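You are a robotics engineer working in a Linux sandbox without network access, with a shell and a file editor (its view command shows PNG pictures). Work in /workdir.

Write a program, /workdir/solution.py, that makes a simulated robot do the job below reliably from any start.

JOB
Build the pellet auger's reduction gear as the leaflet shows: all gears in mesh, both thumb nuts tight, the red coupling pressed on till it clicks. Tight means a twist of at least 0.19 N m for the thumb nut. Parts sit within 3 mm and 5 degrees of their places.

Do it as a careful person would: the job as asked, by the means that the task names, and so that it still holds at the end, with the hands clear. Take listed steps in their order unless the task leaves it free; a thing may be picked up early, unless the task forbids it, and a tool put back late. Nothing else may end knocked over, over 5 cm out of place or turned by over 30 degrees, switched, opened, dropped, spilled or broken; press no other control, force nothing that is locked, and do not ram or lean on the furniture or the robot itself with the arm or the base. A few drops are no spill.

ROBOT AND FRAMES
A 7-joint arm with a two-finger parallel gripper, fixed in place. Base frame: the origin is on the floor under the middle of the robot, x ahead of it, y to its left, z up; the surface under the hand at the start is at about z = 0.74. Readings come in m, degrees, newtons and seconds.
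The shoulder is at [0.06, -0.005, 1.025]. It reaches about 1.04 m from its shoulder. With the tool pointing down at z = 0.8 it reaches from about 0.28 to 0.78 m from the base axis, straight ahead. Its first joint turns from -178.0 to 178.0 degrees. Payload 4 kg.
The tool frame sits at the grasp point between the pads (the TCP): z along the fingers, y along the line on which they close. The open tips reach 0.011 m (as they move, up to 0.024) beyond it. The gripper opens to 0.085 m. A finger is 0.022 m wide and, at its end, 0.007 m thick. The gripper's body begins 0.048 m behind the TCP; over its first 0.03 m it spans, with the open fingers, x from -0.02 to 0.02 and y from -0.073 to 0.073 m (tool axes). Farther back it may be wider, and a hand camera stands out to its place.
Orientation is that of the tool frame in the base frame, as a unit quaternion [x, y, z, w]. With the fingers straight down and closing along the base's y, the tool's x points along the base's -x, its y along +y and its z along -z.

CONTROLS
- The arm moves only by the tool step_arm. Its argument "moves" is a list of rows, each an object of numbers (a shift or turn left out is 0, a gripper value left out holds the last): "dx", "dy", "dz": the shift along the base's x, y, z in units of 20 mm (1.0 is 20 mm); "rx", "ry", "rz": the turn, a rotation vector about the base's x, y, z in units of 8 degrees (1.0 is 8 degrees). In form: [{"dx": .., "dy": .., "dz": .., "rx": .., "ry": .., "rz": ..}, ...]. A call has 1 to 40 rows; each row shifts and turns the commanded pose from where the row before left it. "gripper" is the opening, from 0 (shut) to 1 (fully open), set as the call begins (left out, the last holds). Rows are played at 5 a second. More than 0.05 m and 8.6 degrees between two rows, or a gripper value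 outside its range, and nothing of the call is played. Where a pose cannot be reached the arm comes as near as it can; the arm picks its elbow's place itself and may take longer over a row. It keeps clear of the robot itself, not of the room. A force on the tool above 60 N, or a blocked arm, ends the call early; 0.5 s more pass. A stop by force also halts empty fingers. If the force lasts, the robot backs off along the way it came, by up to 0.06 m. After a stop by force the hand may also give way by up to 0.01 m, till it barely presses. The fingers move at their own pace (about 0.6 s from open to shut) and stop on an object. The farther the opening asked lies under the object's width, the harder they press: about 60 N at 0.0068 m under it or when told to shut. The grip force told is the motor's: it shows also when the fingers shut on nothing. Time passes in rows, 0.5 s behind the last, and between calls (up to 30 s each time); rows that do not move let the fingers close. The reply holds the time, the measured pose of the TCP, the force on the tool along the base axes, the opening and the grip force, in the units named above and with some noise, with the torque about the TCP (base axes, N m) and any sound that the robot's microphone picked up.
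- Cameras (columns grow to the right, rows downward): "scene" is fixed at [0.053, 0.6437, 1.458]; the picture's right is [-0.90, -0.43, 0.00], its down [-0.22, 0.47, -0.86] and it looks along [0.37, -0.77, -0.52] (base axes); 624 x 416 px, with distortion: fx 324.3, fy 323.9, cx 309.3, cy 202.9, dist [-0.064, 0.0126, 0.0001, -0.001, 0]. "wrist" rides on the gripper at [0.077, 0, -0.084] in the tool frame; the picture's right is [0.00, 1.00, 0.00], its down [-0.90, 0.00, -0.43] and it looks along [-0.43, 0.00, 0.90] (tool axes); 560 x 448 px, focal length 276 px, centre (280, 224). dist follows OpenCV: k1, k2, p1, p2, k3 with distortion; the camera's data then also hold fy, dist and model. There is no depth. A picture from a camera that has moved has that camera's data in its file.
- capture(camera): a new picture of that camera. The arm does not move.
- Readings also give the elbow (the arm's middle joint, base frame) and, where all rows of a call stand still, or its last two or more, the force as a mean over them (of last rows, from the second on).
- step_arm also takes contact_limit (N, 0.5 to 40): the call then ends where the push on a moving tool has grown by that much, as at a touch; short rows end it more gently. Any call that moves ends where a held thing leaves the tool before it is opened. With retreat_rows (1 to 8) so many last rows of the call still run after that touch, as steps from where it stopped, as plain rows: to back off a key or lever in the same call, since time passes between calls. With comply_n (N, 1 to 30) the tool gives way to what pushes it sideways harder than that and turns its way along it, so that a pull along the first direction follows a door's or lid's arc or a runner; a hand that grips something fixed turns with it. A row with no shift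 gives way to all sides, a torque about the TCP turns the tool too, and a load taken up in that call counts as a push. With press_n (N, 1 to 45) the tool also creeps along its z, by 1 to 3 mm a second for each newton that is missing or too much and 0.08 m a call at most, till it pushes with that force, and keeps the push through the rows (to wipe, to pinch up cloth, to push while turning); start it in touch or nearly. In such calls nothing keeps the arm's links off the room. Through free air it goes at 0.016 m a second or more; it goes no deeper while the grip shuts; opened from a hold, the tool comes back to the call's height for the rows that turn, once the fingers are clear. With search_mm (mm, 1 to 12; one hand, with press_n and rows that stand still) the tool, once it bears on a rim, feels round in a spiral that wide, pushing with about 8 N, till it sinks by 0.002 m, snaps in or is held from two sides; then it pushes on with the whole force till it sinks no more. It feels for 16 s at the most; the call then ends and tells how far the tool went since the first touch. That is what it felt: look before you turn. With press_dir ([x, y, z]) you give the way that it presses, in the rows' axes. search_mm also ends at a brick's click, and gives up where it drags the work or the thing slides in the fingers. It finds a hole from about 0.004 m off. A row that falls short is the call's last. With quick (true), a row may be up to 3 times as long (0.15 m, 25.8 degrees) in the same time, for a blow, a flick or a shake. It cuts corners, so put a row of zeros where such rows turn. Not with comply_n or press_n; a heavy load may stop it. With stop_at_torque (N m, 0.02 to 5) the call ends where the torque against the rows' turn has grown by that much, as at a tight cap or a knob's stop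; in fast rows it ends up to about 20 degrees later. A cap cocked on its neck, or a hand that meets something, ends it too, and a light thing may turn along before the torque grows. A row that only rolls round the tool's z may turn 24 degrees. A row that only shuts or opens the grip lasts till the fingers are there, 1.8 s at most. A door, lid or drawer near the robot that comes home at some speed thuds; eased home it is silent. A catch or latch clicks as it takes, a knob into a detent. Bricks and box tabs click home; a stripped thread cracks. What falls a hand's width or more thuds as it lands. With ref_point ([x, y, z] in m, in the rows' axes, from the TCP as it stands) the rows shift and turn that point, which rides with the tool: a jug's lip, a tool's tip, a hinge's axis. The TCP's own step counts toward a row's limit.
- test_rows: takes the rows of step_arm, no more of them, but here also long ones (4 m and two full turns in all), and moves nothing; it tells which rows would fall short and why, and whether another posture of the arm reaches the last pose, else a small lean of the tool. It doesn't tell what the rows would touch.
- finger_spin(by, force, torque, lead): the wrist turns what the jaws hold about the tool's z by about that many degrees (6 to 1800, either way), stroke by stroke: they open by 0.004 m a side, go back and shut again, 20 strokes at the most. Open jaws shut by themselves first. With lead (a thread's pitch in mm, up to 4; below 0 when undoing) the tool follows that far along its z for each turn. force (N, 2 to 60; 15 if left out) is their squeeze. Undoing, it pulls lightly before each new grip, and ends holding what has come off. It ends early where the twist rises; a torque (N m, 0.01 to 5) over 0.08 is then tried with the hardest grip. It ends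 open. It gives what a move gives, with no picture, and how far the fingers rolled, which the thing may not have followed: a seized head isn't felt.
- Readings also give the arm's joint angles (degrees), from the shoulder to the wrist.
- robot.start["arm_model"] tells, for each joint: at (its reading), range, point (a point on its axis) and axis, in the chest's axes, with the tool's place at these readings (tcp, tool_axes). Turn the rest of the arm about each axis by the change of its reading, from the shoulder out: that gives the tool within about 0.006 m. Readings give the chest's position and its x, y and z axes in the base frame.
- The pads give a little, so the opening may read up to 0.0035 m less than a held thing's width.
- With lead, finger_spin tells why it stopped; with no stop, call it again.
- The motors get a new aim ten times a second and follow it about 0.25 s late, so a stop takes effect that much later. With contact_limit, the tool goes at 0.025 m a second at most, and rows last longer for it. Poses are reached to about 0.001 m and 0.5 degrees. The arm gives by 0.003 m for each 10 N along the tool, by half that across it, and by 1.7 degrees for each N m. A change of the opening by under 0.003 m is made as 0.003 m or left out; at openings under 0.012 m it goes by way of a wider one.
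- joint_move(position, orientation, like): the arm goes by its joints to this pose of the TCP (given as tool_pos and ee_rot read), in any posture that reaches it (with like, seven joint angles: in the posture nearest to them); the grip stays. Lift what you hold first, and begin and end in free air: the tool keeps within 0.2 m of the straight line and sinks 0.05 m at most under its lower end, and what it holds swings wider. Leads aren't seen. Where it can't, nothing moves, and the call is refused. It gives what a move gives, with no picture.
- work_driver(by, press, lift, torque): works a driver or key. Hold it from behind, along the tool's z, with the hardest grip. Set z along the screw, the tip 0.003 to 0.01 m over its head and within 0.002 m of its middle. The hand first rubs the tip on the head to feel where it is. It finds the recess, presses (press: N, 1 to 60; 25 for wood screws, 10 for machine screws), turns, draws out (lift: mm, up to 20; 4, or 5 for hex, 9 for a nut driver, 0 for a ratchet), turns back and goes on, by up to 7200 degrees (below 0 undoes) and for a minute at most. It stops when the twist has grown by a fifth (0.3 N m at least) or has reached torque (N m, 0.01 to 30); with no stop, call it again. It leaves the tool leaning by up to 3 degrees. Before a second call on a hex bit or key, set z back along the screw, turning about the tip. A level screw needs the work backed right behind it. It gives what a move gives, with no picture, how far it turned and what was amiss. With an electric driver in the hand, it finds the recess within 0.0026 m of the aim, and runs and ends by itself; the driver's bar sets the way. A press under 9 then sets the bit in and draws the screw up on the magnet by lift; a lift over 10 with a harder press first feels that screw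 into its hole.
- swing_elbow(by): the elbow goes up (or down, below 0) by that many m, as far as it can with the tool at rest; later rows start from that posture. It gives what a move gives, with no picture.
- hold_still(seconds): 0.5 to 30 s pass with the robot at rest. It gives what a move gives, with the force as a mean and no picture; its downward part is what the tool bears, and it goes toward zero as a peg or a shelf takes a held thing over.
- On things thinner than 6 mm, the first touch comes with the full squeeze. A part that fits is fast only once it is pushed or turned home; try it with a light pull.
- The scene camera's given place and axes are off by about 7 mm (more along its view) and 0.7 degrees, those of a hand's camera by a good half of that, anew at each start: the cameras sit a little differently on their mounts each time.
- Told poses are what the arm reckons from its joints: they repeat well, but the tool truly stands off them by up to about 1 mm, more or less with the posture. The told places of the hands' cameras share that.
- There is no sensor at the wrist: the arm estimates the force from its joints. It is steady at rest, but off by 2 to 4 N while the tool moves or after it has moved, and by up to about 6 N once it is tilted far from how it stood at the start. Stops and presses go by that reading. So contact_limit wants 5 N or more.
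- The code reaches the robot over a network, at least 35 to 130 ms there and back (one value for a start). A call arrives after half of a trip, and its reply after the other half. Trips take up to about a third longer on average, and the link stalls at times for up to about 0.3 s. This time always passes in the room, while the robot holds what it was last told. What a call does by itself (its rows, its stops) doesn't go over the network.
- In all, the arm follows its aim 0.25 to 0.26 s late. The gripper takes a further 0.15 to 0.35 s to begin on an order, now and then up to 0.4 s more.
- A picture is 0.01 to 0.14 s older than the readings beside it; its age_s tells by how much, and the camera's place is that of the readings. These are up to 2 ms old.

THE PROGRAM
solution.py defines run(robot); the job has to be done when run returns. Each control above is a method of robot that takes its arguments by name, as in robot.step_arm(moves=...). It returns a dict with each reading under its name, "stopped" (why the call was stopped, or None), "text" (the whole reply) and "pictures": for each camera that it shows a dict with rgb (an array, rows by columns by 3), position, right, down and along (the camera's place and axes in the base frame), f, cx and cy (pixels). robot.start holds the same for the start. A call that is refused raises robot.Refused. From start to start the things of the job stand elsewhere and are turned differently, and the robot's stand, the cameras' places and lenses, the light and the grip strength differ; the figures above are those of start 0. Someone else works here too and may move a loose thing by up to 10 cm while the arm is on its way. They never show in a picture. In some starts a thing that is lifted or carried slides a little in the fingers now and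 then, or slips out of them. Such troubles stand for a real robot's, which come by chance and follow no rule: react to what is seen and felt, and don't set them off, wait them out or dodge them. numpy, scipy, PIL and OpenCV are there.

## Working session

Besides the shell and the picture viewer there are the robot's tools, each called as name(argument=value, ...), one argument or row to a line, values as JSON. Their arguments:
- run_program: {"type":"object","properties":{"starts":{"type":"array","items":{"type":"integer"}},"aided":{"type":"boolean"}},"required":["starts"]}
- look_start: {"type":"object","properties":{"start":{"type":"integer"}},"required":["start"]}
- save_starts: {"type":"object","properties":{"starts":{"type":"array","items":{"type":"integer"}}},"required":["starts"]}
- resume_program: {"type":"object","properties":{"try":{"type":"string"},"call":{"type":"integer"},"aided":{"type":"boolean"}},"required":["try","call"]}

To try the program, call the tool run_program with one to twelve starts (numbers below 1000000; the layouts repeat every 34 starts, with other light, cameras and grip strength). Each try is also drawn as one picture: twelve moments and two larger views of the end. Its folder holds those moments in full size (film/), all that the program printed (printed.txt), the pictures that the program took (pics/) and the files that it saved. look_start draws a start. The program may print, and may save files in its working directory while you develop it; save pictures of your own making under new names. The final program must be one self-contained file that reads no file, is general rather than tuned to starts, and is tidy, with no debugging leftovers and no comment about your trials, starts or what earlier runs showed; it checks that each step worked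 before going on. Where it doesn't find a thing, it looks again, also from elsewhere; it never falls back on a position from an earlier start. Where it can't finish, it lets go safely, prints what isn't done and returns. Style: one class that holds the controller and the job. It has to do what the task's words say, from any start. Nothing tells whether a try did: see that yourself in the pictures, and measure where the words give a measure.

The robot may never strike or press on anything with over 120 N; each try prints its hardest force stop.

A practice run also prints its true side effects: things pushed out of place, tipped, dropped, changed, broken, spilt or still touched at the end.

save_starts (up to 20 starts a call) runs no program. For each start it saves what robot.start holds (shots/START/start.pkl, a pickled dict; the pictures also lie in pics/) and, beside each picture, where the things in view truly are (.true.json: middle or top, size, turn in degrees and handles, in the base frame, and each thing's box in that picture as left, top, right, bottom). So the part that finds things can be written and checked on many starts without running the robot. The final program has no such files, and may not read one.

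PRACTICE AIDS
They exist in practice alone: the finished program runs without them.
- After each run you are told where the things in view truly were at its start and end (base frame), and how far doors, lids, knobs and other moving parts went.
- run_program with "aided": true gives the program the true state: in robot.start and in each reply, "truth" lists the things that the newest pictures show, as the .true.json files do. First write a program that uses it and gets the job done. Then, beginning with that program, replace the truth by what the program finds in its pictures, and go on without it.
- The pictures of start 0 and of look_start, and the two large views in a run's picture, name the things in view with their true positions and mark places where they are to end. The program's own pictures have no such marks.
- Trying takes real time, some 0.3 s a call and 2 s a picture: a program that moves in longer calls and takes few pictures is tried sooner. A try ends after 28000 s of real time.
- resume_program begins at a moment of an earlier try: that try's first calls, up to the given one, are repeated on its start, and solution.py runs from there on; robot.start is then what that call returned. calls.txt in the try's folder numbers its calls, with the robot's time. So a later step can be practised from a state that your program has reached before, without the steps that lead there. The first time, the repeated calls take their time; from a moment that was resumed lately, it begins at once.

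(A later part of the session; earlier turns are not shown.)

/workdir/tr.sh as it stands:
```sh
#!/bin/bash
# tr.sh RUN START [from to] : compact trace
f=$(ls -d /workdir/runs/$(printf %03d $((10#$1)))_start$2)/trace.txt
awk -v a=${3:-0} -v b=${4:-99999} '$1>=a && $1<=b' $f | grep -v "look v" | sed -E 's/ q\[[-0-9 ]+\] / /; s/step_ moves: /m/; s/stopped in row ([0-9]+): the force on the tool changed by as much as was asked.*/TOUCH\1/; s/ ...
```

```bash
cd /workdir && awk '$1>=700 && $1<=876' runs/026_start36/trace.txt | grep -v 'look v' | cut -c1-260 | sed -E 's/step_ moves: /m/' | head -170
```

```text
 702.3   .446 m17, gripper: 1 p[ 0.5087 -0.3588  0.8688] e[ 0.6 -0.4  0.2] 0.4 F[-1.  -0.1 -3. ] w0.0852 q[-23  43  27  81 -22  56  10] 
 704.8   .448 m9, gripper: 1 p[ 0.4245 -0.4444  0.869 ] e[ 0.2 -0.1  0.4] 0.3 F[ 0. -0. -3.] w0.0852 q[-37  43  26  81 -22  56  23] 
 704.8   find_parts [pinion,bearing] -> [<pinion [ 0.4867 -0.3877  0.7546] t90 m0.52 q1.65>]
 704.8  inspect -> <pinion [ 0.4867 -0.3877  0.7546] t90 m0.52 q1.65>
 704.8  plan  -> <plan c3.70 skew70 tilt20 held[-60.8   0.   38.6] w10 lift0.0 q[ 31. -12.  92. -35.] goal[0.5328 0.0392 0.7515] gt0 q[132. -72. -73. -13.]>
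 704.8  pick <pinion [ 0.4867 -0.3877  0.7546] t90 m0.52 q1.65>
 709.9   .450 m14, gripper: 0.23 p[ 0.4892 -0.4586  0.8019] e[ 0.4 -0.5  0. ] 0.5 F[-1.3 -0.3 -3.2] w0.0199 q[-47  73  27  28 -36  99 -28] 
 710.7   .452 m1 p[ 0.4893 -0.4576  0.7984] e[-0.1 -0.   0.5] 0.3 F[-0.8 -0.8 -2.8] w0.0199 q[-47  74  27  28 -36  99 -29] 
 712.5   .453 m6, contact_limit: 8 p[ 0.4896 -0.4574  0.7694] e[ 0.2  0.2 -0.3] 0.2 F[-1.9 -2.2 -3. ] w0.0199 q[-47  76  26  29 -36  96 -28] 
 713.4   .454 m2 p[ 0.4895 -0.4576  0.77  ] e[ 0.1 -0.   0.3] 0.2 F[-2.1 -2.4 -3. ] w0.0199 q[-47  76  26  29 -36  96 -28] 
 714.8   .455 m1, gripper: 0.0 p[ 0.4895 -0.4576  0.7703] F[-0.9 -2.  -3.5] w0.0096 q[-47  75  26  31 -36  95 -28] 
 716.4   .457 m5 p[ 0.4895 -0.458   0.79  ] e[ 0.  -0.4  0.1] 0.2 L34.2 F[-0.9 -0.7 -4.1] w0.0096 q[-47  74  26  30 -35  97 -28] 
 717.5   .458 m3 p[ 0.4901 -0.4579  0.8148] e[ 0.6 -0.2 -0.2] 0.4 L59.3 F[ 0.9 -0.3 -4.3] w0.0096 q[-48  73  26  27 -35 101 -30] 
 717.5   fit_held v156 -> <held pinion [-60.7   0.   38.9] a-70.0 m0.86>
 717.5  line_up 
 721.0   .460 m27 p[ 0.57   -0.1648  0.8397] e[  50.6 -212.4  -17.2] 47.4 L36.1 F[-3.2 -0.9 -4.6] w0.0 q[ 23  41  43 111 -21  16 -32] stopped in row 14: the held thing left the tool; the commanded pose is now the measured one
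 721.0   !! the pinion slipped from the fingers
 721.0 attempt <pinion 57.5 11.5> 1
 721.0  free_hand 
 722.1   .461 m3 p[ 0.57   -0.1649  0.8398] F[-1.1 -1.2 -3.7] w0.0 q[ 23  41  43 111 -21  16 -31] 
 723.3   .462 m1, gripper: 0.09 p[ 0.57   -0.1649  0.8398] F[-1.1 -1.2 -3.7] w0.0079 q[ 23  41  43 111 -21  16 -31] 
 724.4   .463 m3 p[ 0.5703 -0.1644  0.8798] e[0.3 0.5 0. ] 0.1 F[-1.7  0.  -4.4] w0.0079 q[ 26  38  48 109 -18  22 -32] 
 724.4  free_hand -> True
 724.4  search_near [ 0.5757 -0.1728  0.8222]
 727.8   .464 m14, gripper: 1 p[ 0.6507 -0.071   0.9598] e[-0.1  0.  -0.2] 0.4 F[-1.  -1.4 -2.9] w0.0852 q[  5  44  26  59 -18  80   0] 
 730.2   .466 m9, gripper: 1 p[ 0.5215 -0.1129  0.9599] e[ 0.   0.2 -0.1] 0.3 F[-1.3 -0.7 -2.8] w0.0852 q[  5  28  29  89 -14  67   9] 
 732.7   .468 m9, gripper: 1 p[ 0.6015 -0.2233  0.9596] e[ 0.2 -0.1 -0.4] 0.4 F[-0.8 -0.8 -2.9] w0.0852 q[-10  43  27  62 -18  79  16] 
 735.1   .470 m9, gripper: 1 p[ 0.4719 -0.2657  0.9592] e[-0.1 -0.5 -0.8] 0.4 F[-0.4 -0.7 -2.9] w0.0852 q[-14  30  29  86 -15  68  28] 
 735.1   find_parts [pinion,bearing] -> [<pinion [ 0.5594 -0.1709  0.7651] t88 m0.59 q1.80>,<bearing [ 0.3707 -0.0268  0.7483] t52 m0.54 q1.36>] cpu2.0
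 735.1  loose [<plate [0.3953 0.0693 0.7411] t0 y89.9 m0.69>,<bearing [ 0.3485 -0.0953  0.7403] t0 m0.72 q2.43>,<coupling [0.3958 0.3125 0.753 ] t0 m0.61 q2.29>,<nut [ 0.4444 -0.076   0.7411] t0 m0.67 q2.24>,<nut [0.3557 0.2355 0.7403] t0 m0.70 q2.27>,<pinion 
 735.1  inspect <pinion [ 0.5594 -0.1709  0.7651] t88 m0.59 q1.80>
 739.6   .472 m8, gripper: 1 p[ 0.5379 -0.2491  0.8802] e[ 0.3  0.1 -0.9] 0.4 F[-0.9 -1.  -3.7] w0.0852 q[-13  41  27  82 -20  62  22] 
 742.0   .474 m9, gripper: 1 p[ 0.5791 -0.1365  0.8817] e[-0.8  0.4  0.6] 0.3 F[-1.5  0.1 -3.6] w0.0852 q[  1  41  28  83 -20  61  10] 
 742.0   find_parts [pinion] -> [<pinion [ 0.5596 -0.1702  0.7665] t90 m0.63 q1.93>]
 742.0  inspect -> <pinion [ 0.5596 -0.1702  0.7665] t90 m0.63 q1.93>
 742.0  plan  -> <plan c4.12 skew70 tilt20 held[-63.6   0.   42.6] w10 lift0.0 q[ 47. -10.  85. -28.] goal[0.5328 0.0392 0.7515] gt0 q[132.  73. -73.  12.]>
 742.0  pick <pinion [ 0.5596 -0.1702  0.7665] t90 m0.63 q1.93>
 746.3   .476 m12, gripper: 0.23 p[ 0.599  -0.2325  0.8148] e[ 0.   0.7 -0.4] 0.3 F[-0.2 -0.8 -2.6] w0.0192 q[-19  65  28  46 -33  92 -17] 
 747.1   .478 m1 p[ 0.5989 -0.2339  0.8108] e[-0.3 -0.5 -0.4] 0.3 F[-0.3 -0.3 -3.5] w0.0192 q[-19  66  28  46 -33  92 -17] 
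 748.9   .479 m6, contact_limit: 8 p[ 0.5987 -0.2333  0.7848] e[-0.5  0.1 -0.4] 0.6 F[-0.8 -1.7 -2.2] w0.0192 q[-20  68  28  46 -33  90 -17] 
 749.8   .480 m2 p[ 0.5995 -0.2341  0.7854] e[ 0.3 -0.7  0.2] 0.4 F[-1.8  0.  -5.1] w0.0192 q[-19  68  28  46 -33  90 -16] 
 751.0   .481 m1, gripper: 0.0 p[ 0.5995 -0.2341  0.7854] F[-1.9 -0.  -5.1] w0.0096 q[-19  68  28  46 -33  90 -16] 
 752.6   .483 m5 p[ 0.5999 -0.2342  0.8061] e[ 0.5 -0.4  0.8] 0.1 L46.8 F[ 1.3  0.  -2.8] w0.0096 q[-19  66  28  46 -32  91 -17] 
 753.8   .484 m3 p[ 0.5994 -0.2338  0.8304] e[-0.1  0.1 -0.1] 0.1 L71.2 F[-2.   0.  -3.8] w0.0096 q[-20  64  28  44 -32  94 -18] 
 753.8   fit_held v165 -> <held pinion [-64.3   0.   43.1] a-70.0 m0.84>
 753.8  line_up 
 761.0   .486 m28 p[0.5192 0.0276 0.8614] e[-0.1  1.  -0.2] 0.0 L46.3 F[-0.8 -1.4 -5.4] w0.0096 q[  -1   64   47  135 -107  112  175] 
 761.0   fit_held v166 -> <held pinion [-64.3   0.   43.1] a-70.0 m0.38>
 761.0   check_base [v166] -> True <base [0.534  0.0965 0.74  ] t0 y-92.1 m0.68>
 762.4   .488 m4 p[0.5192 0.0249 0.8552] e[ 0.9 -1.6  8.6] 1.4 L40.5 F[-2.1 -4.3 11.3] w0.0096 q[   0   68   50  135 -109  118  176] 
 762.4   fit_held v167 -> <held pinion [-64.3   0.   43.1] a-70.0 m0.21>
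 762.4   check_base [v167] -> True <base [0.5337 0.0966 0.74  ] t0 y-92.2 m0.68>
 763.9   .490 m4 p[0.5165 0.0281 0.8349] e[-1.4  1.6 -7.7] 1.0 L19.5 F[-0.5 -0.9 -2.3] w0.0096 q[   1   70   49  134 -110  116  175] 
 763.9  lower 
 765.1   .491 m4, contact_limit: 6 p[0.5173 0.028  0.8348] e[ 0.8 -0.1  9.4] 0.4 L19.3 F[-1.3 -1.8 -5.5] w0.0096 q[   1   70   49  134 -110  116  175] stopped in row 3: the force on the tool changed by as much as was asked; the commanded pose now l
 782.3   .492 m8, press_n: 9, search_mm: 4 p[0.5168 0.0237 0.8275] L12.1 F[-0.2 -0.9  1.9] w0.0096 q[   0   71   48  133 -110  116  176] out of reach, approached as far as the arm can: row 8 (row 8: joint 6, 7 at its end (1 is at the shoulder); sho
 783.0   .493 m1, contact_limit: 6 p[0.5176 0.0244 0.8269] e[0.8 0.7 1.5] 0.3 L11.6 F[ 0.5 -0.2  8.2] w0.0096 q[   1   72   49  133 -111  118  176] 
 783.0  lower -> True
 784.9  .494 m1, gripper: 0.21 p[0.5175 0.0245 0.8269] F[-1.2 -1.6 -4.2] w0.0175 q[   1   72   49  133 -111  118  176] 
 784.9  bring_home 11.58
 784.9   seen_height 
 786.6    .495 m6 p[0.5147 0.0237 0.8636] e[-2.9 -0.7 -7.3] 0.4 F[-1.2 -1.  -4.8] w0.0175 q[  -1   63   48  135 -106  111  175] 
 788.0    .496 m1, gripper: 0.59 p[0.5146 0.0237 0.8635] F[-1.3 -1.2 -5. ] w0.0496 q[  -1   63   48  135 -106  111  175] 
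 788.0    check_base [v168] -> True <base [0.5341 0.0963 0.74  ] t0 y-92.2 m0.70>
 788.0    find_on_axis [v168] -> <pinion [0.532  0.0388 0.752 ] t0 m0.28 q-0.09>
 792.6    .498 m19, gripper: 1 p[ 0.5171 -0.0234  0.9077] e[-0.4 -0.6  1.2] 0.2 F[-1.6  0.4 -2.6] w0.0852 q[ 41  52  83  98 -52  79  56] 
 795.2    .500 m10, gripper: 1 p[0.507  0.0965 0.906 ] e[ 0.6 -0.2 -0.5] 0.2 F[-0.  -2.  -2.6] w0.0852 q[ 56  53  84  98 -54  81  42] 
 795.2    check_base [v169,v170] -> True <base [0.5349 0.096  0.74  ] t0 y-92.0 m0.64>
 795.2    find_on_axis [v169,v170] -> <pinion [0.5331 0.0385 0.7515] t0 m0.30 q-0.13>
 795.2  bring_home -> False
 795.2  !! the pinion does not sit in its place
 795.2 attempt <pinion 57.5 11.5> 2
 795.2  free_hand 
 796.2   .502 m1, gripper: 1 p[0.5071 0.0965 0.9061] F[ 0.1 -2.4 -2.5] w0.0852 q[ 56  53  84  98 -54  81  42] 
 797.4   .503 m3 p[0.5064 0.0969 0.9464] e[-0.3  0.3  0.1] 0.1 F[-1.1 -1.5 -4.5] w0.0852 q[ 57  50  87  95 -50  85  40] 
 797.4  free_hand -> True
 797.4  seen_height 
 799.0   .504 m5 p[0.5065 0.0966 0.9459] e[-0.1 -0.1 -0.4] 0.1 F[-1.  -1.5 -4.5] w0.0852 q[ 57  50  87  95 -50  85  40] 
 799.7   .505 m1, gripper: 1 p[0.5065 0.0966 0.946 ] F[-1.  -1.5 -4.5] w0.0852 q[ 57  50  87  95 -50  85  40] 
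 799.7   check_base [v171] -> True <base [0.535  0.0961 0.74  ] t0 y-92.0 m0.56>
 799.7   find_on_axis [v171] -> <pinion [0.5331 0.0388 0.7513] t0 m0.19 q-0.21>
 801.7   .507 m6, gripper: 1 p[0.5078 0.0968 0.9061] e[ 0.2  0.3 -0.4] 0.4 F[-0.3 -0.4 -2.8] w0.0852 q[ 57  54  85  98 -54  81  42] 
 804.3   .509 m10, gripper: 1 p[ 0.5187 -0.023   0.9067] e[ 0.1 -0.   0.2] 0.2 F[-0.9 -0.3 -4.5] w0.0852 q[ 41  52  82  98 -52  80  56] 
 804.3   check_base [v172,v173] -> True <base [0.5349 0.0961 0.74  ] t0 y-91.9 m0.65>
 804.3   find_on_axis [v172,v173] -> <pinion [0.5332 0.0386 0.7515] t1 m0.29 q-0.09>
 804.3  unwind 
 806.0   .511 m3 p[ 0.5186 -0.0233  1.0003] e[-0.  -0.3  0.4] 0.1 F[-0.1 -1.3 -5.6] w0.0852 q[ 42  45  88  88 -45  90  50] 
 811.3   .512 joint  p[0.4989 0.0942 1.0253] F[-1.1 -2.1 -2.6] w0.0852 q[  1  21 -16  85   6  75  -4] 
 811.3  search_near [0.507  0.0965 0.886 ]
 813.7   .513 m9, gripper: 1 p[0.5198 0.2232 0.9597] e[ 0.4  0.8 -0.3] 0.1 F[-0.7 -1.1 -3.1] w0.0852 q[ 16  32 -16  80   9  69 -20] 
 816.1   .515 m9, gripper: 1 p[0.4292 0.1205 0.9591] e[-0.6  0.5 -0.9] 0.2 F[-1.4  1.2 -3.1] w0.0852 q[  5  17 -16 104   6  60 -11] 
 818.6   .517 m9, gripper: 1 p[0.5547 0.0659 0.9602] e[-0.1 -0.5  0.2] 0.3 F[-0.8  1.2 -1.6] w0.0852 q[ -1  30 -13  82   7  68  -1] 
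 821.0   .519 m9, gripper: 1 p[ 0.4654 -0.0359  0.9599] e[ 0.1  0.1 -0.1] 0.3 F[-0.3 -1.  -3.4] w0.0852 q[-14  19 -12 100   5  61  13] 
 821.0   check_base [v174,v175,v176,v177] -> True <base [0.5355 0.0959 0.74  ] t0 y-92.0 m0.63>
 821.0   find_parts [pinion] -> [<pinion [ 0.5273 -0.0004  0.7705] t89 m0.60 q1.79>] cpu2.3
 821.0  loose [<plate [0.3953 0.0693 0.7411] t0 y89.9 m0.69>,<bearing [ 0.3485 -0.0953  0.7403] t0 m0.72 q2.43>,<coupling [0.3958 0.3125 0.753 ] t0 m0.61 q2.29>,<nut [ 0.4444 -0.076   0.7411] t0 m0.67 q2.24>,<nut [0.3557 0.2355 0.7403] t0 m0.70 q2.27>,<bearing
 821.0  inspect <pinion [ 0.5273 -0.0004  0.7705] t89 m0.60 q1.79>
 825.9   .521 m8, gripper: 1 p[ 0.5428 -0.0582  0.8858] e[-0.2 -0.4 -0.2] 0.3 F[-0.4  0.9 -3.5] w0.0852 q[-13  34  -9  92   6  55   3] 
 828.4   .523 m9, gripper: 1 p[0.5417 0.062  0.8862] e[ 0.4 -0.2  0.2] 0.4 F[-0.4 -2.  -3.2] w0.0852 q[  1  33  -9  92   6  55 -12] 
 828.4   find_parts [pinion] -> [<pinion [ 0.527  -0.0006  0.7702] t90 m0.58 q1.77>]
 828.4  inspect -> <pinion [ 0.527  -0.0006  0.7702] t90 m0.58 q1.77>
 828.4  plan  -> <plan c3.65 skew70 tilt20 held[-60.8  -0.   38.6] w10 lift0.0 q[58.  1. 81.  3.] goal[0.5335 0.0385 0.7515] gt0 q[132. -72. -74. -13.]>
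 828.4  pick <pinion [ 0.527  -0.0006  0.7702] t90 m0.58 q1.77>
 832.2   .525 m8, gripper: 0.23 p[0.597  0.0052 0.8173] e[-0.2  0.3 -0.4] 0.2 F[-0.7 -1.7 -3.1] w0.0196 q[-2 59 -8 57  7 85  0] 
 833.1   .527 m1 p[0.5964 0.0049 0.8138] e[-0.1 -0.1  0.1] 0.2 F[-1.3  1.  -2.5] w0.0196 q[-2 59 -8 57  7 84  0] 
 834.9   .528 m6, contact_limit: 8 p[0.5966 0.005  0.7856] e[ 0.1 -0.   0. ] 0.4 F[-1.5 -0.3 -3.2] w0.0196 q[-2 62 -7 57  7 82  0] 
 835.8   .529 m2 p[0.5963 0.0049 0.7853] e[-0.2 -0.1 -0.3] 0.2 F[-0.5 -0.7 -4.4] w0.0196 q[-2 61 -7 58  7 81  0] 
 837.0   .530 m1, gripper: 0.0 p[0.5964 0.005  0.7853] F[-0.4 -0.6 -4.4] w0.0096 q[-2 61 -7 58  7 81 -1] 
 838.6   .532 m5 p[0.5966 0.0049 0.8055] e[ 0.2 -0.1  0.1] 0.1 L50.3 F[-0.2 -0.9 -5. ] w0.0096 q[-2 60 -7 57  7 83  0] 
 839.8   .533 m3 p[0.5968 0.0049 0.8307] e[ 0.3 -0.1  0.3] 0.1 L75.4 F[ 1.   1.  -3.6] w0.0096 q[-2 58 -7 56  7 86  0] 
 839.8   fit_held v182 -> <held pinion [-60.7   0.   38.3] a-70.0 m0.92>
 839.8  line_up 
 844.6   .535 m21 p[0.5206 0.0465 0.8572] e[ 0.  -0.   0.5] 0.3 L46.9 F[-2.1  0.4 -5. ] w0.0096 q[  90   85   73  136   13  -15 -108] 
 844.6   fit_held v183 -> <held pinion [-59.3   0.   37.8] a-70.0 m0.39>
 844.6   check_base [v183] -> True <base [0.5354 0.0965 0.74  ] t0 y-92.1 m0.42>
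 846.1   .537 m4 p[0.5205 0.0471 0.8399] e[ 0.1 -0.  -0.3] 0.1 L31.2 F[-1.3  0.6 -5. ] w0.0096 q[  91   88   71  135   11  -14 -109] 
 846.1   fit_held v184 -> <held pinion [-59.3   0.   37.8] a-70.0 m0.31>
 846.1   check_base [v184] -> True <base [0.5352 0.0962 0.74  ] t0 y-92.1 m0.47>
 847.4   .539 m3 p[0.5203 0.047  0.8364] e[0.1 0.1 0.2] 0.1 L27.7 F[-1.6  2.2 -4.9] w0.0096 q[  91   89   70  135   10  -14 -110] 
 847.4  lower 
 849.2   .540 m8, contact_limit: 6 p[0.52   0.0469 0.8293] e[-0.2  0.  10.8] 0.4 L20.7 F[-1.5  1.4 -3.7] w0.0096 q[  91   90   69  135    9  -14 -110] stopped in row 6: the force on the tool changed by as much as was asked; the commanded pose now l
 849.2   next_tooth 11
 850.4    .541 m3 p[0.5187 0.0444 0.8332] e[-0.   0.2  0.4] 0.3 L24.5 F[-3.4  0.1 -5.3] w0.0096 q[  88   96   72  144    7  -39 -107] 
 851.8   .542 m6, contact_limit: 6 p[0.5186 0.0443 0.8293] e[-0.1  0.  10.9] 0.4 L20.7 F[-2.1  0.  -2. ] w0.0096 q[  88   97   71  144    6  -39 -107] stopped in row 4: the force on the tool changed by as much as was asked; the commanded pose now l
 851.8   next_tooth -22
 853.3    .543 m4 p[0.5218 0.0496 0.8322] e[-0.   0.2 -0.6] 0.6 L23.5 F[-2.4  1.3 -5.2] w0.0096 q[  89   84   67  124    7    7 -108] 
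 854.7   .544 m6, contact_limit: 6 p[0.5218 0.0495 0.8295] e[-0.   0.  10.4] 0.2 L20.8 F[-3.6  1.7 -3.9] w0.0096 q[  89   85   67  124    7    7 -108] stopped in row 4: the force on the tool changed by as much as was asked; the commanded pose now l
 854.7   next_tooth 16.5
 856.1    .545 m3 p[0.5195 0.0458 0.8333] e[ 0.1 -0.   0.3] 0.5 L24.6 F[-1.   0.9 -4.9] w0.0096 q[  90   92   70  140    6  -26 -106] 
 857.4   .546 m6, contact_limit: 6 p[0.5197 0.0458 0.8295] e[ 0.3 -0.  11. ] 0.1 L20.8 F[-2.9  0.  -4.7] w0.0096 q[  89   92   70  140    6  -26 -106] stopped in row 4: the force on the tool changed by as much as was asked; the commanded pose now l
 857.4   next_tooth -11
 858.6    .547 m3 p[0.5211 0.049  0.8333] e[-0.1  0.7  0.3] 0.3 L24.5 F[-2.3 -0.5 -5. ] w0.0096 q[  90   86   68  130    6   -3 -106] 
 860.0   .548 m6, contact_limit: 6 p[0.5212 0.0483 0.8295] e[ 0.  -0.2 10.9] 0.4 L20.8 F[-1.   0.5 -5.7] w0.0096 q[  90   87   68  130    5   -4 -106] stopped in row 4: the force on the tool changed by as much as was asked; the commanded pose now l
 860.0   next_tooth 22
 861.5    .549 m4 p[0.5201 0.044  0.8327] e[ 1.4  1.  -0.3] 4.7 L24.0 F[-1.7 -1.1 -3.9] w0.0096 q[  86   95   71  145    4  -41 -103] out of reach, approached as far as the arm can: row 4 (row 4: joint 4 at its end (1 is at the shoulder); short by 
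 863.0   .550 m6, contact_limit: 6 p[0.5196 0.0443 0.8292] e[-0.5  0.3 10.5] 0.3 L20.5 F[-1.5  2.  -3.4] w0.0096 q[  86   95   70  145    3  -41 -103] stopped in row 5: the force on the tool changed by as much as was asked; the commanded pose now l
 867.2   .551 m8, press_n: 9, search_mm: 4 p[0.511  0.0415 0.8199] L11.2 F[-3.5  1.1  4.4] w0.0096 q[  85   93   66  146   -2  -42 -105] out of reach, approached as far as the arm can: row 8 (row 8: joint 4 at its end (1 is at the shoulder); short 
 868.7   .552 m5, contact_limit: 6 p[0.5111 0.0415 0.8199] e[ 0.1  0.  10. ] 0.1 L11.2 F[ 1.  -2.1 -5.6] w0.0096 q[  85   92   66  146   -1  -42 -104] 
 868.7  lower -> False
 869.5  .553 m5 p[0.5111 0.0415 0.82  ] e[  0.    0.  -23.2] 0.0 L11.3 F[ 1.1 -2.1 -5.7] w0.0096 q[  85   92   66  146   -1  -42 -104] out of reach, approached as far as the arm can: row 1 (row 1: joint 4 at its end (1 is at the shoulder); short by
 869.5  line_up 
 870.2   .554 m8 p[0.5111 0.0415 0.82  ] e[ -9.1  -5.4 -35.2] 11.2 L11.3 F[ 1.2 -2.2 -5.7] w0.0096 q[  85   92   66  146   -1  -42 -104] out of reach, approached as far as the arm can: row 1 (row 1: joint 4 at its end (1 is at the shoulder); short 
 870.2   !! the arm fell short of a pose
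 870.2 attempt <pinion 57.5 11.5> 3
 870.2  free_hand 
 871.4   .555 m3 p[0.5111 0.0415 0.82  ] F[ 1.  -2.2 -5.5] w0.0096 q[  85   92   66  146   -1  -42 -104] 
 872.1   .556 m6 p[0.5111 0.0415 0.82  ] e[  0.   0. -30.] 0.0 L11.3 F[ 0.9 -2.2 -5.5] w0.0096 q[  85   92   66  146   -1  -42 -104] out of reach, approached as far as the arm can: row 1 (row 1: joint 4 at its end (1 is at the shoulder); short by 0
 872.1   set_down <pinion [ 0.632 -0.082  0.74 ] t0>
 872.9    .557 m15 p[0.5111 0.0415 0.82  ] e[-105.7  123.5  -13.7] 24.0 L11.3 F[ 0.9 -2.3 -5.4] w0.0096 q[  85   92   66  146   -1  -42 -104] out of reach, approached as far as the arm can: row 1 (row 1: joint 4 at its end (1 is at the shoulder); s
 872.9    !! the arm fell short of a pose
 872.9 attempt <pinion 57.5 11.5> 4
 872.9  free_hand 
 874.1   .558 m3 p[0.5111 0.0415 0.82  ] F[ 0.9 -2.2 -5.4] w0.0096 q[  85   92   66  146   -1  -42 -104] 
 874.8   .559 m6 p[0.511  0.0415 0.8201] e[ -0.1   0.  -29.9] 0.0 L11.4 F[ 0.8 -2.3 -5.2] w0.0096 q[  85   92   66  146   -1  -42 -104] out of reach, approached as far as the arm can: row 1 (row 1: joint 4 at its end (1 is at the shoulder); short b
 874.8   set_down <pinion [ 0.632 -0.082  0.74 ] t0>
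 875.7    .560 m15 p[0.511  0.0415 0.8201] e[-105.8  123.5  -13.6] 24.0 L11.4 F[ 0.9 -2.3 -5.2] w0.0096 q[  85   92   66  146   -1  -42 -104] out of reach, approached as far as the arm can: row 1 (row 1: joint 4 at its end (1 is at the shoulder); s
 875.7    !! the arm fell short of a pose
 875.7 attempt <pinion 57.5 11.5> 5
 875.7  free_hand 
```

```bash
cd /workdir && W=230 ./tr.sh 26 50 835 900 | head -70; grep -n -m3 'hardest' runs/026_start55/trace.txt | cut -c1-420
```

```text
 836.2   .541 m4 p[.3297 .4105 .842] e[.1 -.1 0.] .4 L31.5 F[-.4 -1.2 .1] w.0096 
 836.2   fit_held v170 -> <held pinion [0. 0. 70.5] a-.0 m.77>
 836.2   check_base [v170] -> True <base [.3711 .3712 .74] t0 y136.5 m.63>
 837.5   .543 m3 p[.3293 .4103 .8379] e[-0. -.4 -.1] .3 L27.4 F[.4 -1.3 .1] w.0096 
 837.5  lower 
 839.7   .544 m7, cl: 6 p[.3294 .4111 .8241] e[.1 .5 3.6] .0 L13.6 F[.5 -1. .6] w.0096 TOUCH7
 839.7  lower -> True
 840.9  .545 m1, g: .21 p[.3294 .4111 .824] F[.4 -1.2 .7] w.0176 
 840.9  bring_home 13.64
 840.9   seen_height 
 842.6    .546 m6 p[.3293 .4107 .8706] e[-.1 -.4 -.3] .0 F[-.1 -.2 1.3] w.0176 
 843.8    .547 m1, g: .59 p[.3293 .4107 .8706] F[-.2 -.1 1.1] w.0504 
 843.8    check_base [v171] -> True <base [.3714 .371 .74] t0 y136.5 m.61>
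 843.8    find_on_axis [v171] -> <pinion [.3299 .4109 .7522] t1 m.60 q1.57>
 843.8   seen_height -> 12.17
 843.8  bring_home -> True
 843.8 attempt <plate 0 57> 0
 843.8  inspect <plate [.4667 .4154 .7406] t0 y139.0 m.71>
 846.0   .549 m7, g: 1 p[.373 .4622 .9149] e[0. -.2 -.4] .3 F[.7 -.5 .8] w.0852 
 848.2   .551 m8, g: 1 p[.4791 .4283 .9151] e[-.5 -.5 -.2] .3 F[1.2 -1.3 .5] w.0852 
 850.4   .553 m8, g: 1 p[.5171 .3237 .9151] e[.4 .4 -.2] .3 F[1.1 -0. 1.2] w.0852 
 850.4   fit_plate  -> <plate [.467 .4158 .7417] t0 y139.0 m.71>
 850.4   find_parts [] -> []
 850.4  inspect -> <plate [.467 .4158 .7417] t0 y139.0 m.71> cpu1.1
 850.4  plan  -> <plan c.73 skew0 tilt0 held[0. 0. 23.8] w46 lift.0 q[75. 0. 51. -87.] goal[.3714 .371 .797] gt0 q[96. 0. 45. 86.]>
 850.4  pick <plate [.467 .4158 .7417] t0 y139.0 m.71>
 856.0   .555 m17, g: .66 p[.4669 .4155 .7952] e[-.1 -.3 -.3] .4 F[.8 -.6 .2] w.0564 
 856.8   .557 m1 p[.4666 .4162 .7912] e[.4 .1 -.2] .4 F[-.2 -.2 1.6] w.0564 
 858.5   .558 m6, cl: 8 p[.4663 .4163 .7656] e[.1 .2 .2] .2 F[.5 0. 1.1] w.0564 
 859.5   .559 m2 p[.4664 .4162 .7657] e[.2 .1 .3] .2 F[.3 -.2 .9] w.0564 
 861.1   .560 m1, g: .0 p[.4661 .4161 .7658] F[.5 -1.1 1.4] w.046 
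 862.8   .562 m5 p[.4659 .4161 .7853] e[-.3 0. -.3] .5 L21.2 F[.2 .1 -2.8] w.046 
 864.0   .563 m3 p[.4662 .4156 .8109] e[.1 -.5 .4] .0 L46.8 F[.1 -.6 -2.3] w.046 
 864.0   fit_held v177 -> <held plate [-0. 0. 24.1] a-.0 m.77>
 864.0  line_up 
 868.9   .565 m28 p[.341 .334 .8683] e[17.8 13.8 -4.8] 22.1 L104.2 F[.8 -1.1 .8] w.0332 stopped in row 23: the held thing left the tool; the commanded pose is now the measured one
 868.9   !! the plate slipped from the fingers
 868.9 attempt <plate 0 57> 1
 868.9  free_hand 
 870.0   .566 m3 p[.3409 .3339 .8684] F[.9 -.6 .7] w.0 
 871.2   .567 m1, g: .09 p[.3409 .3339 .8684] F[.8 -.6 .7] w.008 
 872.3   .568 m3 p[.3403 .3339 .9087] e[-.6 -0. .3] .1 F[-.8 -1.3 0.] w.008 
 872.3  free_hand -> True
 872.3  seen_height 
 873.9   .569 m5 p[.3405 .334 .9081] e[-.3 .1 -.4] .1 F[-.9 -1.4 0.] w.008 
 875.2   .570 m1, g: .59 p[.3405 .334 .9082] F[-.9 -1.4 .1] w.0504 
 875.2   check_base [v178] -> True <base [.3717 .3714 .74] t0 y136.4 m.45>
 875.2   find_on_axis [v178] -> <plate [.3716 .3717 .8115] t0 y136.4 m.23 q.47>
 878.6   .572 m13, g: 1 p[.3132 .3941 .922] e[.4 -.1 -0.] .3 F[2.4 -1.1 .5] w.0852 
 881.2   .574 m10, g: 1 p[.4052 .3175 .9219] e[0. -.2 -.1] .3 F[.2 -.7 .9] w.0852 
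 881.2   check_base [v179,v180] -> True <base [.3715 .3711 .74] t0 y136.5 m.62>
 881.2   find_on_axis [v179,v180] -> <plate [.3719 .3712 .7969] t0 y136.5 m.19 q.37>
 881.2  search_near [.3411 .3339 .8483]
 884.1   .576 m9, g: 1 p[.3887 .2031 .9601] e[-.1 -.3 .1] .4 F[1.3 .1 1.6] w.0852 
 886.5   .578 m9, g: 1 p[.3975 .3394 .9596] e[.1 .3 -.4] .1 F[.9 -.5 2.2] w.0852 
 888.9   .580 m9, g: 1 p[.2657 .3048 .9595] e[.1 -.7 -.5] .1 F[1. -.4 .9] w.0852 
 891.3   .582 m9, g: 1 p[.2745 .4415 .9597] e[.2 .2 -.3] .3 F[-.2 -.9 .2] w.0852 
 891.3   check_base [v181,v182,v183,v184] -> True <base [.3717 .3717 .74] t0 y136.5 m.49>
 891.3   fit_plate  -> <plate [.0921 .193 .7333] t1 y-.6 m.22>
 891.3   find_parts [] -> []
 891.3  loose [<bearing [.3779 .0843 .7413] t0 m.71 q2.41>,<bearing [.452 .1671 .7417] t0 m.67 q2.31>,<coupling [.0724 .4094 .7413] t0 m.59 q2.30>,<nut [.1071 .6759 .7419] t0 m.69 q2.33>,<nut [.7026 .2973 .7398] t0 m.65 q2.24>] mi
 891.3  search plate
 891.3   survey 10
 898.4    .584 m27, g: 1 p[.3358 -.0033 .9458] e[.2 -.2 .7] .7 F[.3 -1. 2.1] w.0852 
316: 321.3     .217 step_ moves: 2 p[0.506  0.3297 0.7829] F[ 0.2 -1.7  6. ] w0.0 q[ 38  48   3  84  -3  46 -32] stops so far: 1, the hardest at 91 N | stopped in row 2: the force on the tool passed its limit at 91 N (the readings are from after the stop); the commanded pose is now the measured one
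322: 324.5   .218 step_ moves: 13, gripper: 1 p[0.6841 0.4173 0.8461] e[ 0.4 -0.2 -0.9] 0.2 F[ 2.4 -1.2 -1.6] w0.0853 q[ 34  52  -1  72   7  26 -10] stops so far: 1, the hardest at 91 N
324: 326.7   .220 step_ moves: 8, gripper: 1 p[0.743  0.3127 0.8464] e[ 0.1 -0.4 -0.6] 0.2 F[ 4.  -1.2 -0.5] w0.0853 q[19 52 -9 71  7 26  2] stops so far: 1, the hardest at 91 N
```

```bash
cd /workdir && cat pk.py dv.py pl.py sv.py ed.py lw.py
```

```text
"""pk.py RUN start:t,t start:t : last view before each time, with the known things drawn"""
import sys; from dv import *
run=int(sys.argv[1]); ims=[]; lab=[]
for a in sys.argv[2:]:
    s,ts=a.split(':'); s=int(s); L=[(float(l.split()[0]),int(l.split('look v')[1])) for l in open(f'runs/{run:03d}_start{s}/trace.txt') if 'look v' in l]
    idx=[int(t[1:]) if t[0]=='v' else [n for tt,n in L if tt<=float(t)][-1] for t in ts.split(',')]; V=runviews(run,s,idx)
    for n in idx:
        v=V[n]; st=v.state; its=list(st['loose'])+([carried(v.tool,st['held'])] if st['held'] else [])
        ims.append(draw(v,its,1) if not os.environ.get('RAW') else v.rgb.copy()) if (os:=__import__('os')) else 0; lab.append(f'{s} v{n} t{v.t:.0f}')
sheet(ims,min(3,len(ims)),labels=lab)
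from gear import *
from mos import load,mosaic,rundir
import time,pickle
np.set_printoptions(precision=2,suppress=True,linewidth=170)
NAME={'gear base':'base','sealed bearing':'bearing','axle pin':'pin','double gear':'double gear','short spacer':'short spacer','long spacer':'long spacer','brass gear wheel':'wheel','motor pinion':'pinion','bearing plate':'plate','thumb nut':'nut','drive coupling':'coupling','parts board':'board'}
STARTS=(0,3,5,9,12,16,21,24,28,33)
def draw(view,items,sc=2,crop=None,col=(0,255,255)):
    im=cv2.resize(view.rgb,None,fx=sc,fy=sc,interpolation=cv2.INTER_CUBIC)
    for it in items:
        for p in pieces_of(it):
            rows=outline(p.kind,(view.eye-p.p)@p.R,1.5); u,v,z=project(view,p.p+rows[:,:3]@p.R.T)
            for a,b in zip((u+.5)*sc-.5,(v+.5)*sc-.5):
                if 0<=a<im.shape[1]-1 and 0<=b<im.shape[0]-1: im[int(b):int(b)+2,int(a):int(a)+2]=col
    if crop is not None:
        P,h=crop; u,v,z=project(view,P); H=int(h*sc); im=cv2.copyMakeBorder(im,H,H,H,H,0); u=int(np.clip(u,0,559)*sc); v=int(np.clip(v,0,ROWS-1)*sc); im=im[v:v+2*H,u:u+2*H].copy()
    return im
def tool_of(r): return Record(p=np.array(r['tool_pos']),R=Rotation.from_quat(r['ee_rot']).as_matrix())
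def mk(r,mount):
    v=make_view(r['pictures']['wrist'],tool_of(r),r['gripper_width'],mount); v.tool=tool_of(r); return v
def near_views(V,p,n=5): return sorted([v for v in V if in_sight(v,p)],key=lambda v:np.linalg.norm(v.eye-p))[:n]
def views(s,idx=None):
    L=load(f'9_{s}'); mount,b=pickle.load(open('/workdir/tmp/cal.pkl','rb'))[s]
    V=[]
    for i,r in enumerate(L):
        if i and (idx is None or i in idx):
            v=mk(r,mount); v.truth=r['truth']; v.tag=r['tag']; v.i=i; V.append(v)
    return V,b,L
def ortho(V,org,R,w,h,res,mode='best'):
    x,y=np.meshgrid(np.arange(-w/2,w/2,res),np.arange(h/2,-h/2,-res)); P=org+x[...,None]*R[:,0]+y[...,None]*R[:,1]
    out=np.zeros(P.shape,np.uint8); best=np.full(x.shape,-1.)
    for v in V:
        u,w_,z=project(v,P); im=cv2.remap(v.rgb,u.astype('f4'),w_.astype('f4'),cv2.INTER_CUBIC)
        q=np.where(in_sight(v,P),unit(v.eye-P)[...,2],-1); m=q>best; out[m]=im[m]; best[m]=q[m]
    return out
def runviews(run,start,idx=None):
    """views of a job run, by number; each with .state, .tool, .truth"""
    f=open(f'/workdir/runs/{run:03d}_start{start}/views.pkl','rb'); V={}
    while True:
        try: d=pickle.load(f)
        except Exception: break
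        if idx is None or d['n'] in idx:
            v=make_view(d['picture'],d['tool'],d['opening'],d['state']['mount']); v.__dict__.update(n=d['n'],t=d['t'],tool=d['tool'],opening=d['opening'],state=d['state'],truth=d['truth']); V[d['n']]=v
    return V
def sheet(ims,cols,path='/workdir/tmp/a.png',labels=None):
    h=max(i.shape[0] for i in ims); w=max(i.shape[1] for i in ims); rows=-(-len(ims)//cols); out=np.zeros((rows*h,cols*w,3),np.uint8)
    for k,i in enumerate(ims):
        i=i.copy()
        if labels: cv2.putText(i,str(labels[k]),(3,14),0,.5,(255,255,0),1)
        out[k//cols*h:k//cols*h+i.shape[0],k%cols*w:k%cols*w+i.shape[1]]=i
    cv2.imwrite(path,out[...,::-1])
"""replay a survey, then plan the whole job offline"""
from sv import *
def show(x): return f'c{x.cost:.1f} sk{angle(x.held.R[:,2],-UP):.0f} t{angle(x.tool.R[:,2],-UP):.0f} w{x.held.width*1e3:.0f} l{x.lift*1e3:.0f} gt{angle(x.goal.R[:,2],UP):.0f} r{bearing_of(x.goal.p)[0]:.2f}'
class Sim(Replay):
    def inspect(s,part): return part
    def search(s,kind): raise Setback('none '+kind)
    def pick(s,part,plan):
        s.tried+=[plan.tool,tool_for(plan.goal,plan.held)]; s.forget([part]); s.held=plan.held
        if plan.cost>2.2 or not hasattr(plan.goal,'spin'): s.log.append(f'{s.done+1}.{part.kind}(t{angle(part.R[:,2],UP):.0f} r{bearing_of(part.p)[0]:.2f}) {"" if hasattr(plan.goal,"spin") else "ASIDE "}{show(plan)}')
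    def set_down(s,goal):
        p=thing(s.held.kind,goal.p,goal.R); t=angle(p.R[:,2],UP); floor=spread(p,skin(p.kind))[:,2].min()
        if t<40 or p.kind=='bearing': R=p.R if p.kind=='plate' else np.eye(3)
        else:
            t2={'wheel':47,'double gear':42 if t<60 else 180}.get(p.kind,90) if t<170 else 180
            R=turn('z',heading(p.R[:,2]))@turn('y',t2)
        q=thing(p.kind,p.p,R); q.p+=bulk(p)-bulk(q); q.p[2]+=floor-spread(q,skin(q.kind))[:,2].min()
        s.loose.append(q); s.held=None; return q
def one(a):
    run,st=a; f=f'/workdir/tmp/sv_{run}_{st}.pkl'; j=Sim(raw(run,st) if not os.path.exists(f) else [])
    if not os.path.exists(f): j.survey(); pickle.dump({k:getattr(j,k) for k in('base','leaflet','fixtures','loose')},open(f,'wb'))
    j.__dict__.update(pickle.load(open(f,'rb'))); j.log=[]; t=time.time()
    for k,task in enumerate(STEPS):
        j.done=k; j.tried=[]
        try: j.fetch(task); j.held=None
        except Setback as e: j.log.append(f'!! {k+1} {e}')
    return f'{st}({st%34}) {time.time()-t:.0f}s '+' | '.join(j.log)
if __name__=='__main__':
    from multiprocessing import Pool
    with Pool(2,maxtasksperchild=1) as p:
        for r in p.imap(one,jobs(sys.argv[1:])): print(r,flush=True)
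"""replay saved surveys offline: python3 sv.py run:start,start ... ; compares with the truth"""
import sys,os,pickle,time
os.environ['OMP_NUM_THREADS']=os.environ['OPENBLAS_NUM_THREADS']='1'
from dv import *
cv2.setNumThreads(1)
def raw(run,start,n=40):
    f=open(f'/workdir/runs/{run:03d}_start{start}/views.pkl','rb'); D=[]
    while len(D)<n:
        try: d=pickle.load(f)
        except Exception: break
        if d['state']['fixtures']: break
        D.append(d)
    return D
def truth_of(D):
    T=[]
    for d in D:
        for t in d['truth'] or []:
            if t['name'] in NAME and not any(t['name']==u['name'] and np.linalg.norm(np.subtract(t['centre'],u['centre']))<.004 for u in T): T.append(t)
    return T
class Replay(GearJob):
    def __init__(s,D):
        s.D=D; s.k=0
        class R: start=dict(tool_pos=[.4,0,1],ee_rot=[0,1,0,0],time=0,gripper_width=.085,ft_force=[0,0,0],stopped=None,text='',**{'joint angles':[0]*7})
        super().__init__(R)
    def travel(s,*a,**k): pass
    def look(s):
        d=s.D[s.k]; s.k+=1; v=make_view(d['picture'],d['tool'],d['opening'],s.mount); v.n=d['n']; s.V=getattr(s,'V',[])+[v]; return v
def compare(j,T):
    out=[]; left=list(j.loose); qs=[]
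    for t in T:
        k=NAME[t['name']]
        if k in('base','board'): continue
        c=np.array(t['centre']); m=[p for p in left if p.kind==k and np.linalg.norm(middle(p)-c)<.012]
        if not m: out.append(f'MISS {k} {c} t{t["tilt"]}'); continue
        p=m[0]; left=[o for o in left if o is not p]; tl=angle(p.R[:,2],UP); tt=t['tilt']
        if k in REVERSIBLE: tl,tt=min(tl,180-tl),min(tt,180-tt)
        qs.append(getattr(p,'quality',9))
        if abs(tl-tt)>10: out.append(f'TILT {k} {c} t{tt} seen{tl:.0f}')
    for p in left:
        if not(p.kind in ("nut","coupling") and p.quality>1.5): out.append(f'PHANTOM {p.kind} {middle(p).round(3)} t{angle(p.R[:,2],UP):.0f} q{getattr(p,"quality",0):.2f}')
    return f"meanq{np.mean([q for q in qs if q<9]):.2f} "+f'minq{min(qs):.2f} n{len(j.loose)} '+'; '.join(out)
def one(a):
    run,s=a; D=raw(run,s); j=Replay(D); t=time.time()
    try: j.survey()
    except Exception as e: return f'{s}: {type(e).__name__} {e}'
    return f'{s}({s%34}) {time.time()-t:.0f}s tone{j.tone} base m{j.base.match:.2f} boards{sum(f.kind=="board" for f in j.fixtures)} leaf{j.leaflet is not None} '+compare(j,truth_of(D))
def jobs(args): return [(int(a.split(':')[0]),int(s)) for a in args for s in a.split(':')[1].split(',')]
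if __name__=='__main__':
    from multiprocessing import Pool
    np.set_printoptions(precision=3)
    with Pool(2,maxtasksperchild=1) as p:
        for r in p.imap(one,jobs(sys.argv[1:])): print(r,flush=True)
class F:
    def __init__(s,p): s.p='/workdir/src/'+p; s.s=open(s.p).read()
    def rep(s,a,b):
        assert s.s.count(a)==1,(s.s.count(a),a); s.s=s.s.replace(a,b); return s
    def between(s,a,b,new):
        i=s.s.index(a); j=s.s.index(b,i); s.s=s.s[:i]+new+s.s[j:]; return s
    def save(s): open(s.p,'w').write(s.s)
import sys,re
# lw.py RUN starts [all]: per step, what happened in lower
for s in sys.argv[2].split(','):
    o=[];on=0;k=''
    for l in open(f'/workdir/runs/{int(sys.argv[1]):03d}_start{s}/trace.txt'):
        w=l.split()
        if len(w)<2: continue
        if w[1]=='attempt': k=l.split('<')[1].split('>')[0]
        if w[1]=='lower' and len(w)==2: on=1;q=[];t=w[0]
        elif w[1]=='lower':
            on=0
            if len(q)>1 or len(sys.argv)>3: o.append(f'{t} {k}: '+' '.join(q)+' '+w[3][0])
        elif on and w[1][0]=='.':
            L=re.search(r' L(-?[\d.]+)',l); q.append(('S' if 'search_mm' in l else 'C' if 'comply' in l else 't' if 'contact_limit' in l else 'w')+(L.group(1) if L else '?'))
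    print('==',s); print('\n'.join(x[:170] for x in o))
```

```bash
cd /workdir && RAW=1 python3 pk.py 26 50:v179,v180,v181,v182,v183,v184; awk '$1>=312 && $1<=323' runs/026_start55/trace.txt | cut -c1-250
```

```text
 312.3     .208 step_ moves: 2 p[0.5059 0.329  0.7862] F[-5.4 -4.9 24.3] w0.0 q[ 38  48   4  83  -3  48 -32] 
 313.3     .209 step_ moves: 2 p[0.506  0.329  0.7862] F[-6.7 -5.9 27.6] w0.0 q[ 38  48   3  83  -3  48 -32] 
 314.2     .210 step_ moves: 2 p[0.5059 0.3288 0.786 ] F[-5.9 -5.9 31.7] w0.0 q[ 38  48   3  83  -3  48 -32] 
 315.2     .211 step_ moves: 2 p[0.5058 0.3288 0.786 ] F[-7.2 -6.6 35.1] w0.0 q[ 38  48   3  83  -3  47 -32] 
 316.2     .212 step_ moves: 2 p[0.5056 0.3287 0.7861] F[-6.4 -6.4 37.9] w0.0 q[ 38  48   3  84  -3  47 -32] 
 317.1     .213 step_ moves: 2 p[0.5055 0.3286 0.786 ] F[-8.1 -7.8 42.9] w0.0 q[ 38  48   3  84  -3  47 -32] 
 318.1     .214 step_ moves: 2 p[0.5055 0.3286 0.786 ] F[-9.2 -8.5 46.3] w0.0 q[ 38  48   3  84  -3  47 -32] 
 319.1     .215 step_ moves: 2 p[0.5053 0.3284 0.7858] F[-8.6 -8.3 48.5] w0.0 q[ 38  48   3  84  -3  46 -32] 
 320.0     .216 step_ moves: 2 p[0.5053 0.3284 0.7858] F[-9.1 -8.8 50.3] w0.0 q[ 38  48   3  84  -3  46 -32] 
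 321.3     .217 step_ moves: 2 p[0.506  0.3297 0.7829] F[ 0.2 -1.7  6. ] w0.0 q[ 38  48   3  84  -3  46 -32] stops so far: 1, the hardest at 91 N | stopped in row 2: the force on the tool passed its limit at 91 N (the readings are from after the stop
 321.3    push -> 0.7829
 321.3   press_home -> 10.68
 321.3  bring_home -> True
 321.3 attempt <short spacer 19.2 16> 0
 321.3  inspect <short spacer [0.7819 0.4042 0.7417] t0 m0.50 q1.95>
```

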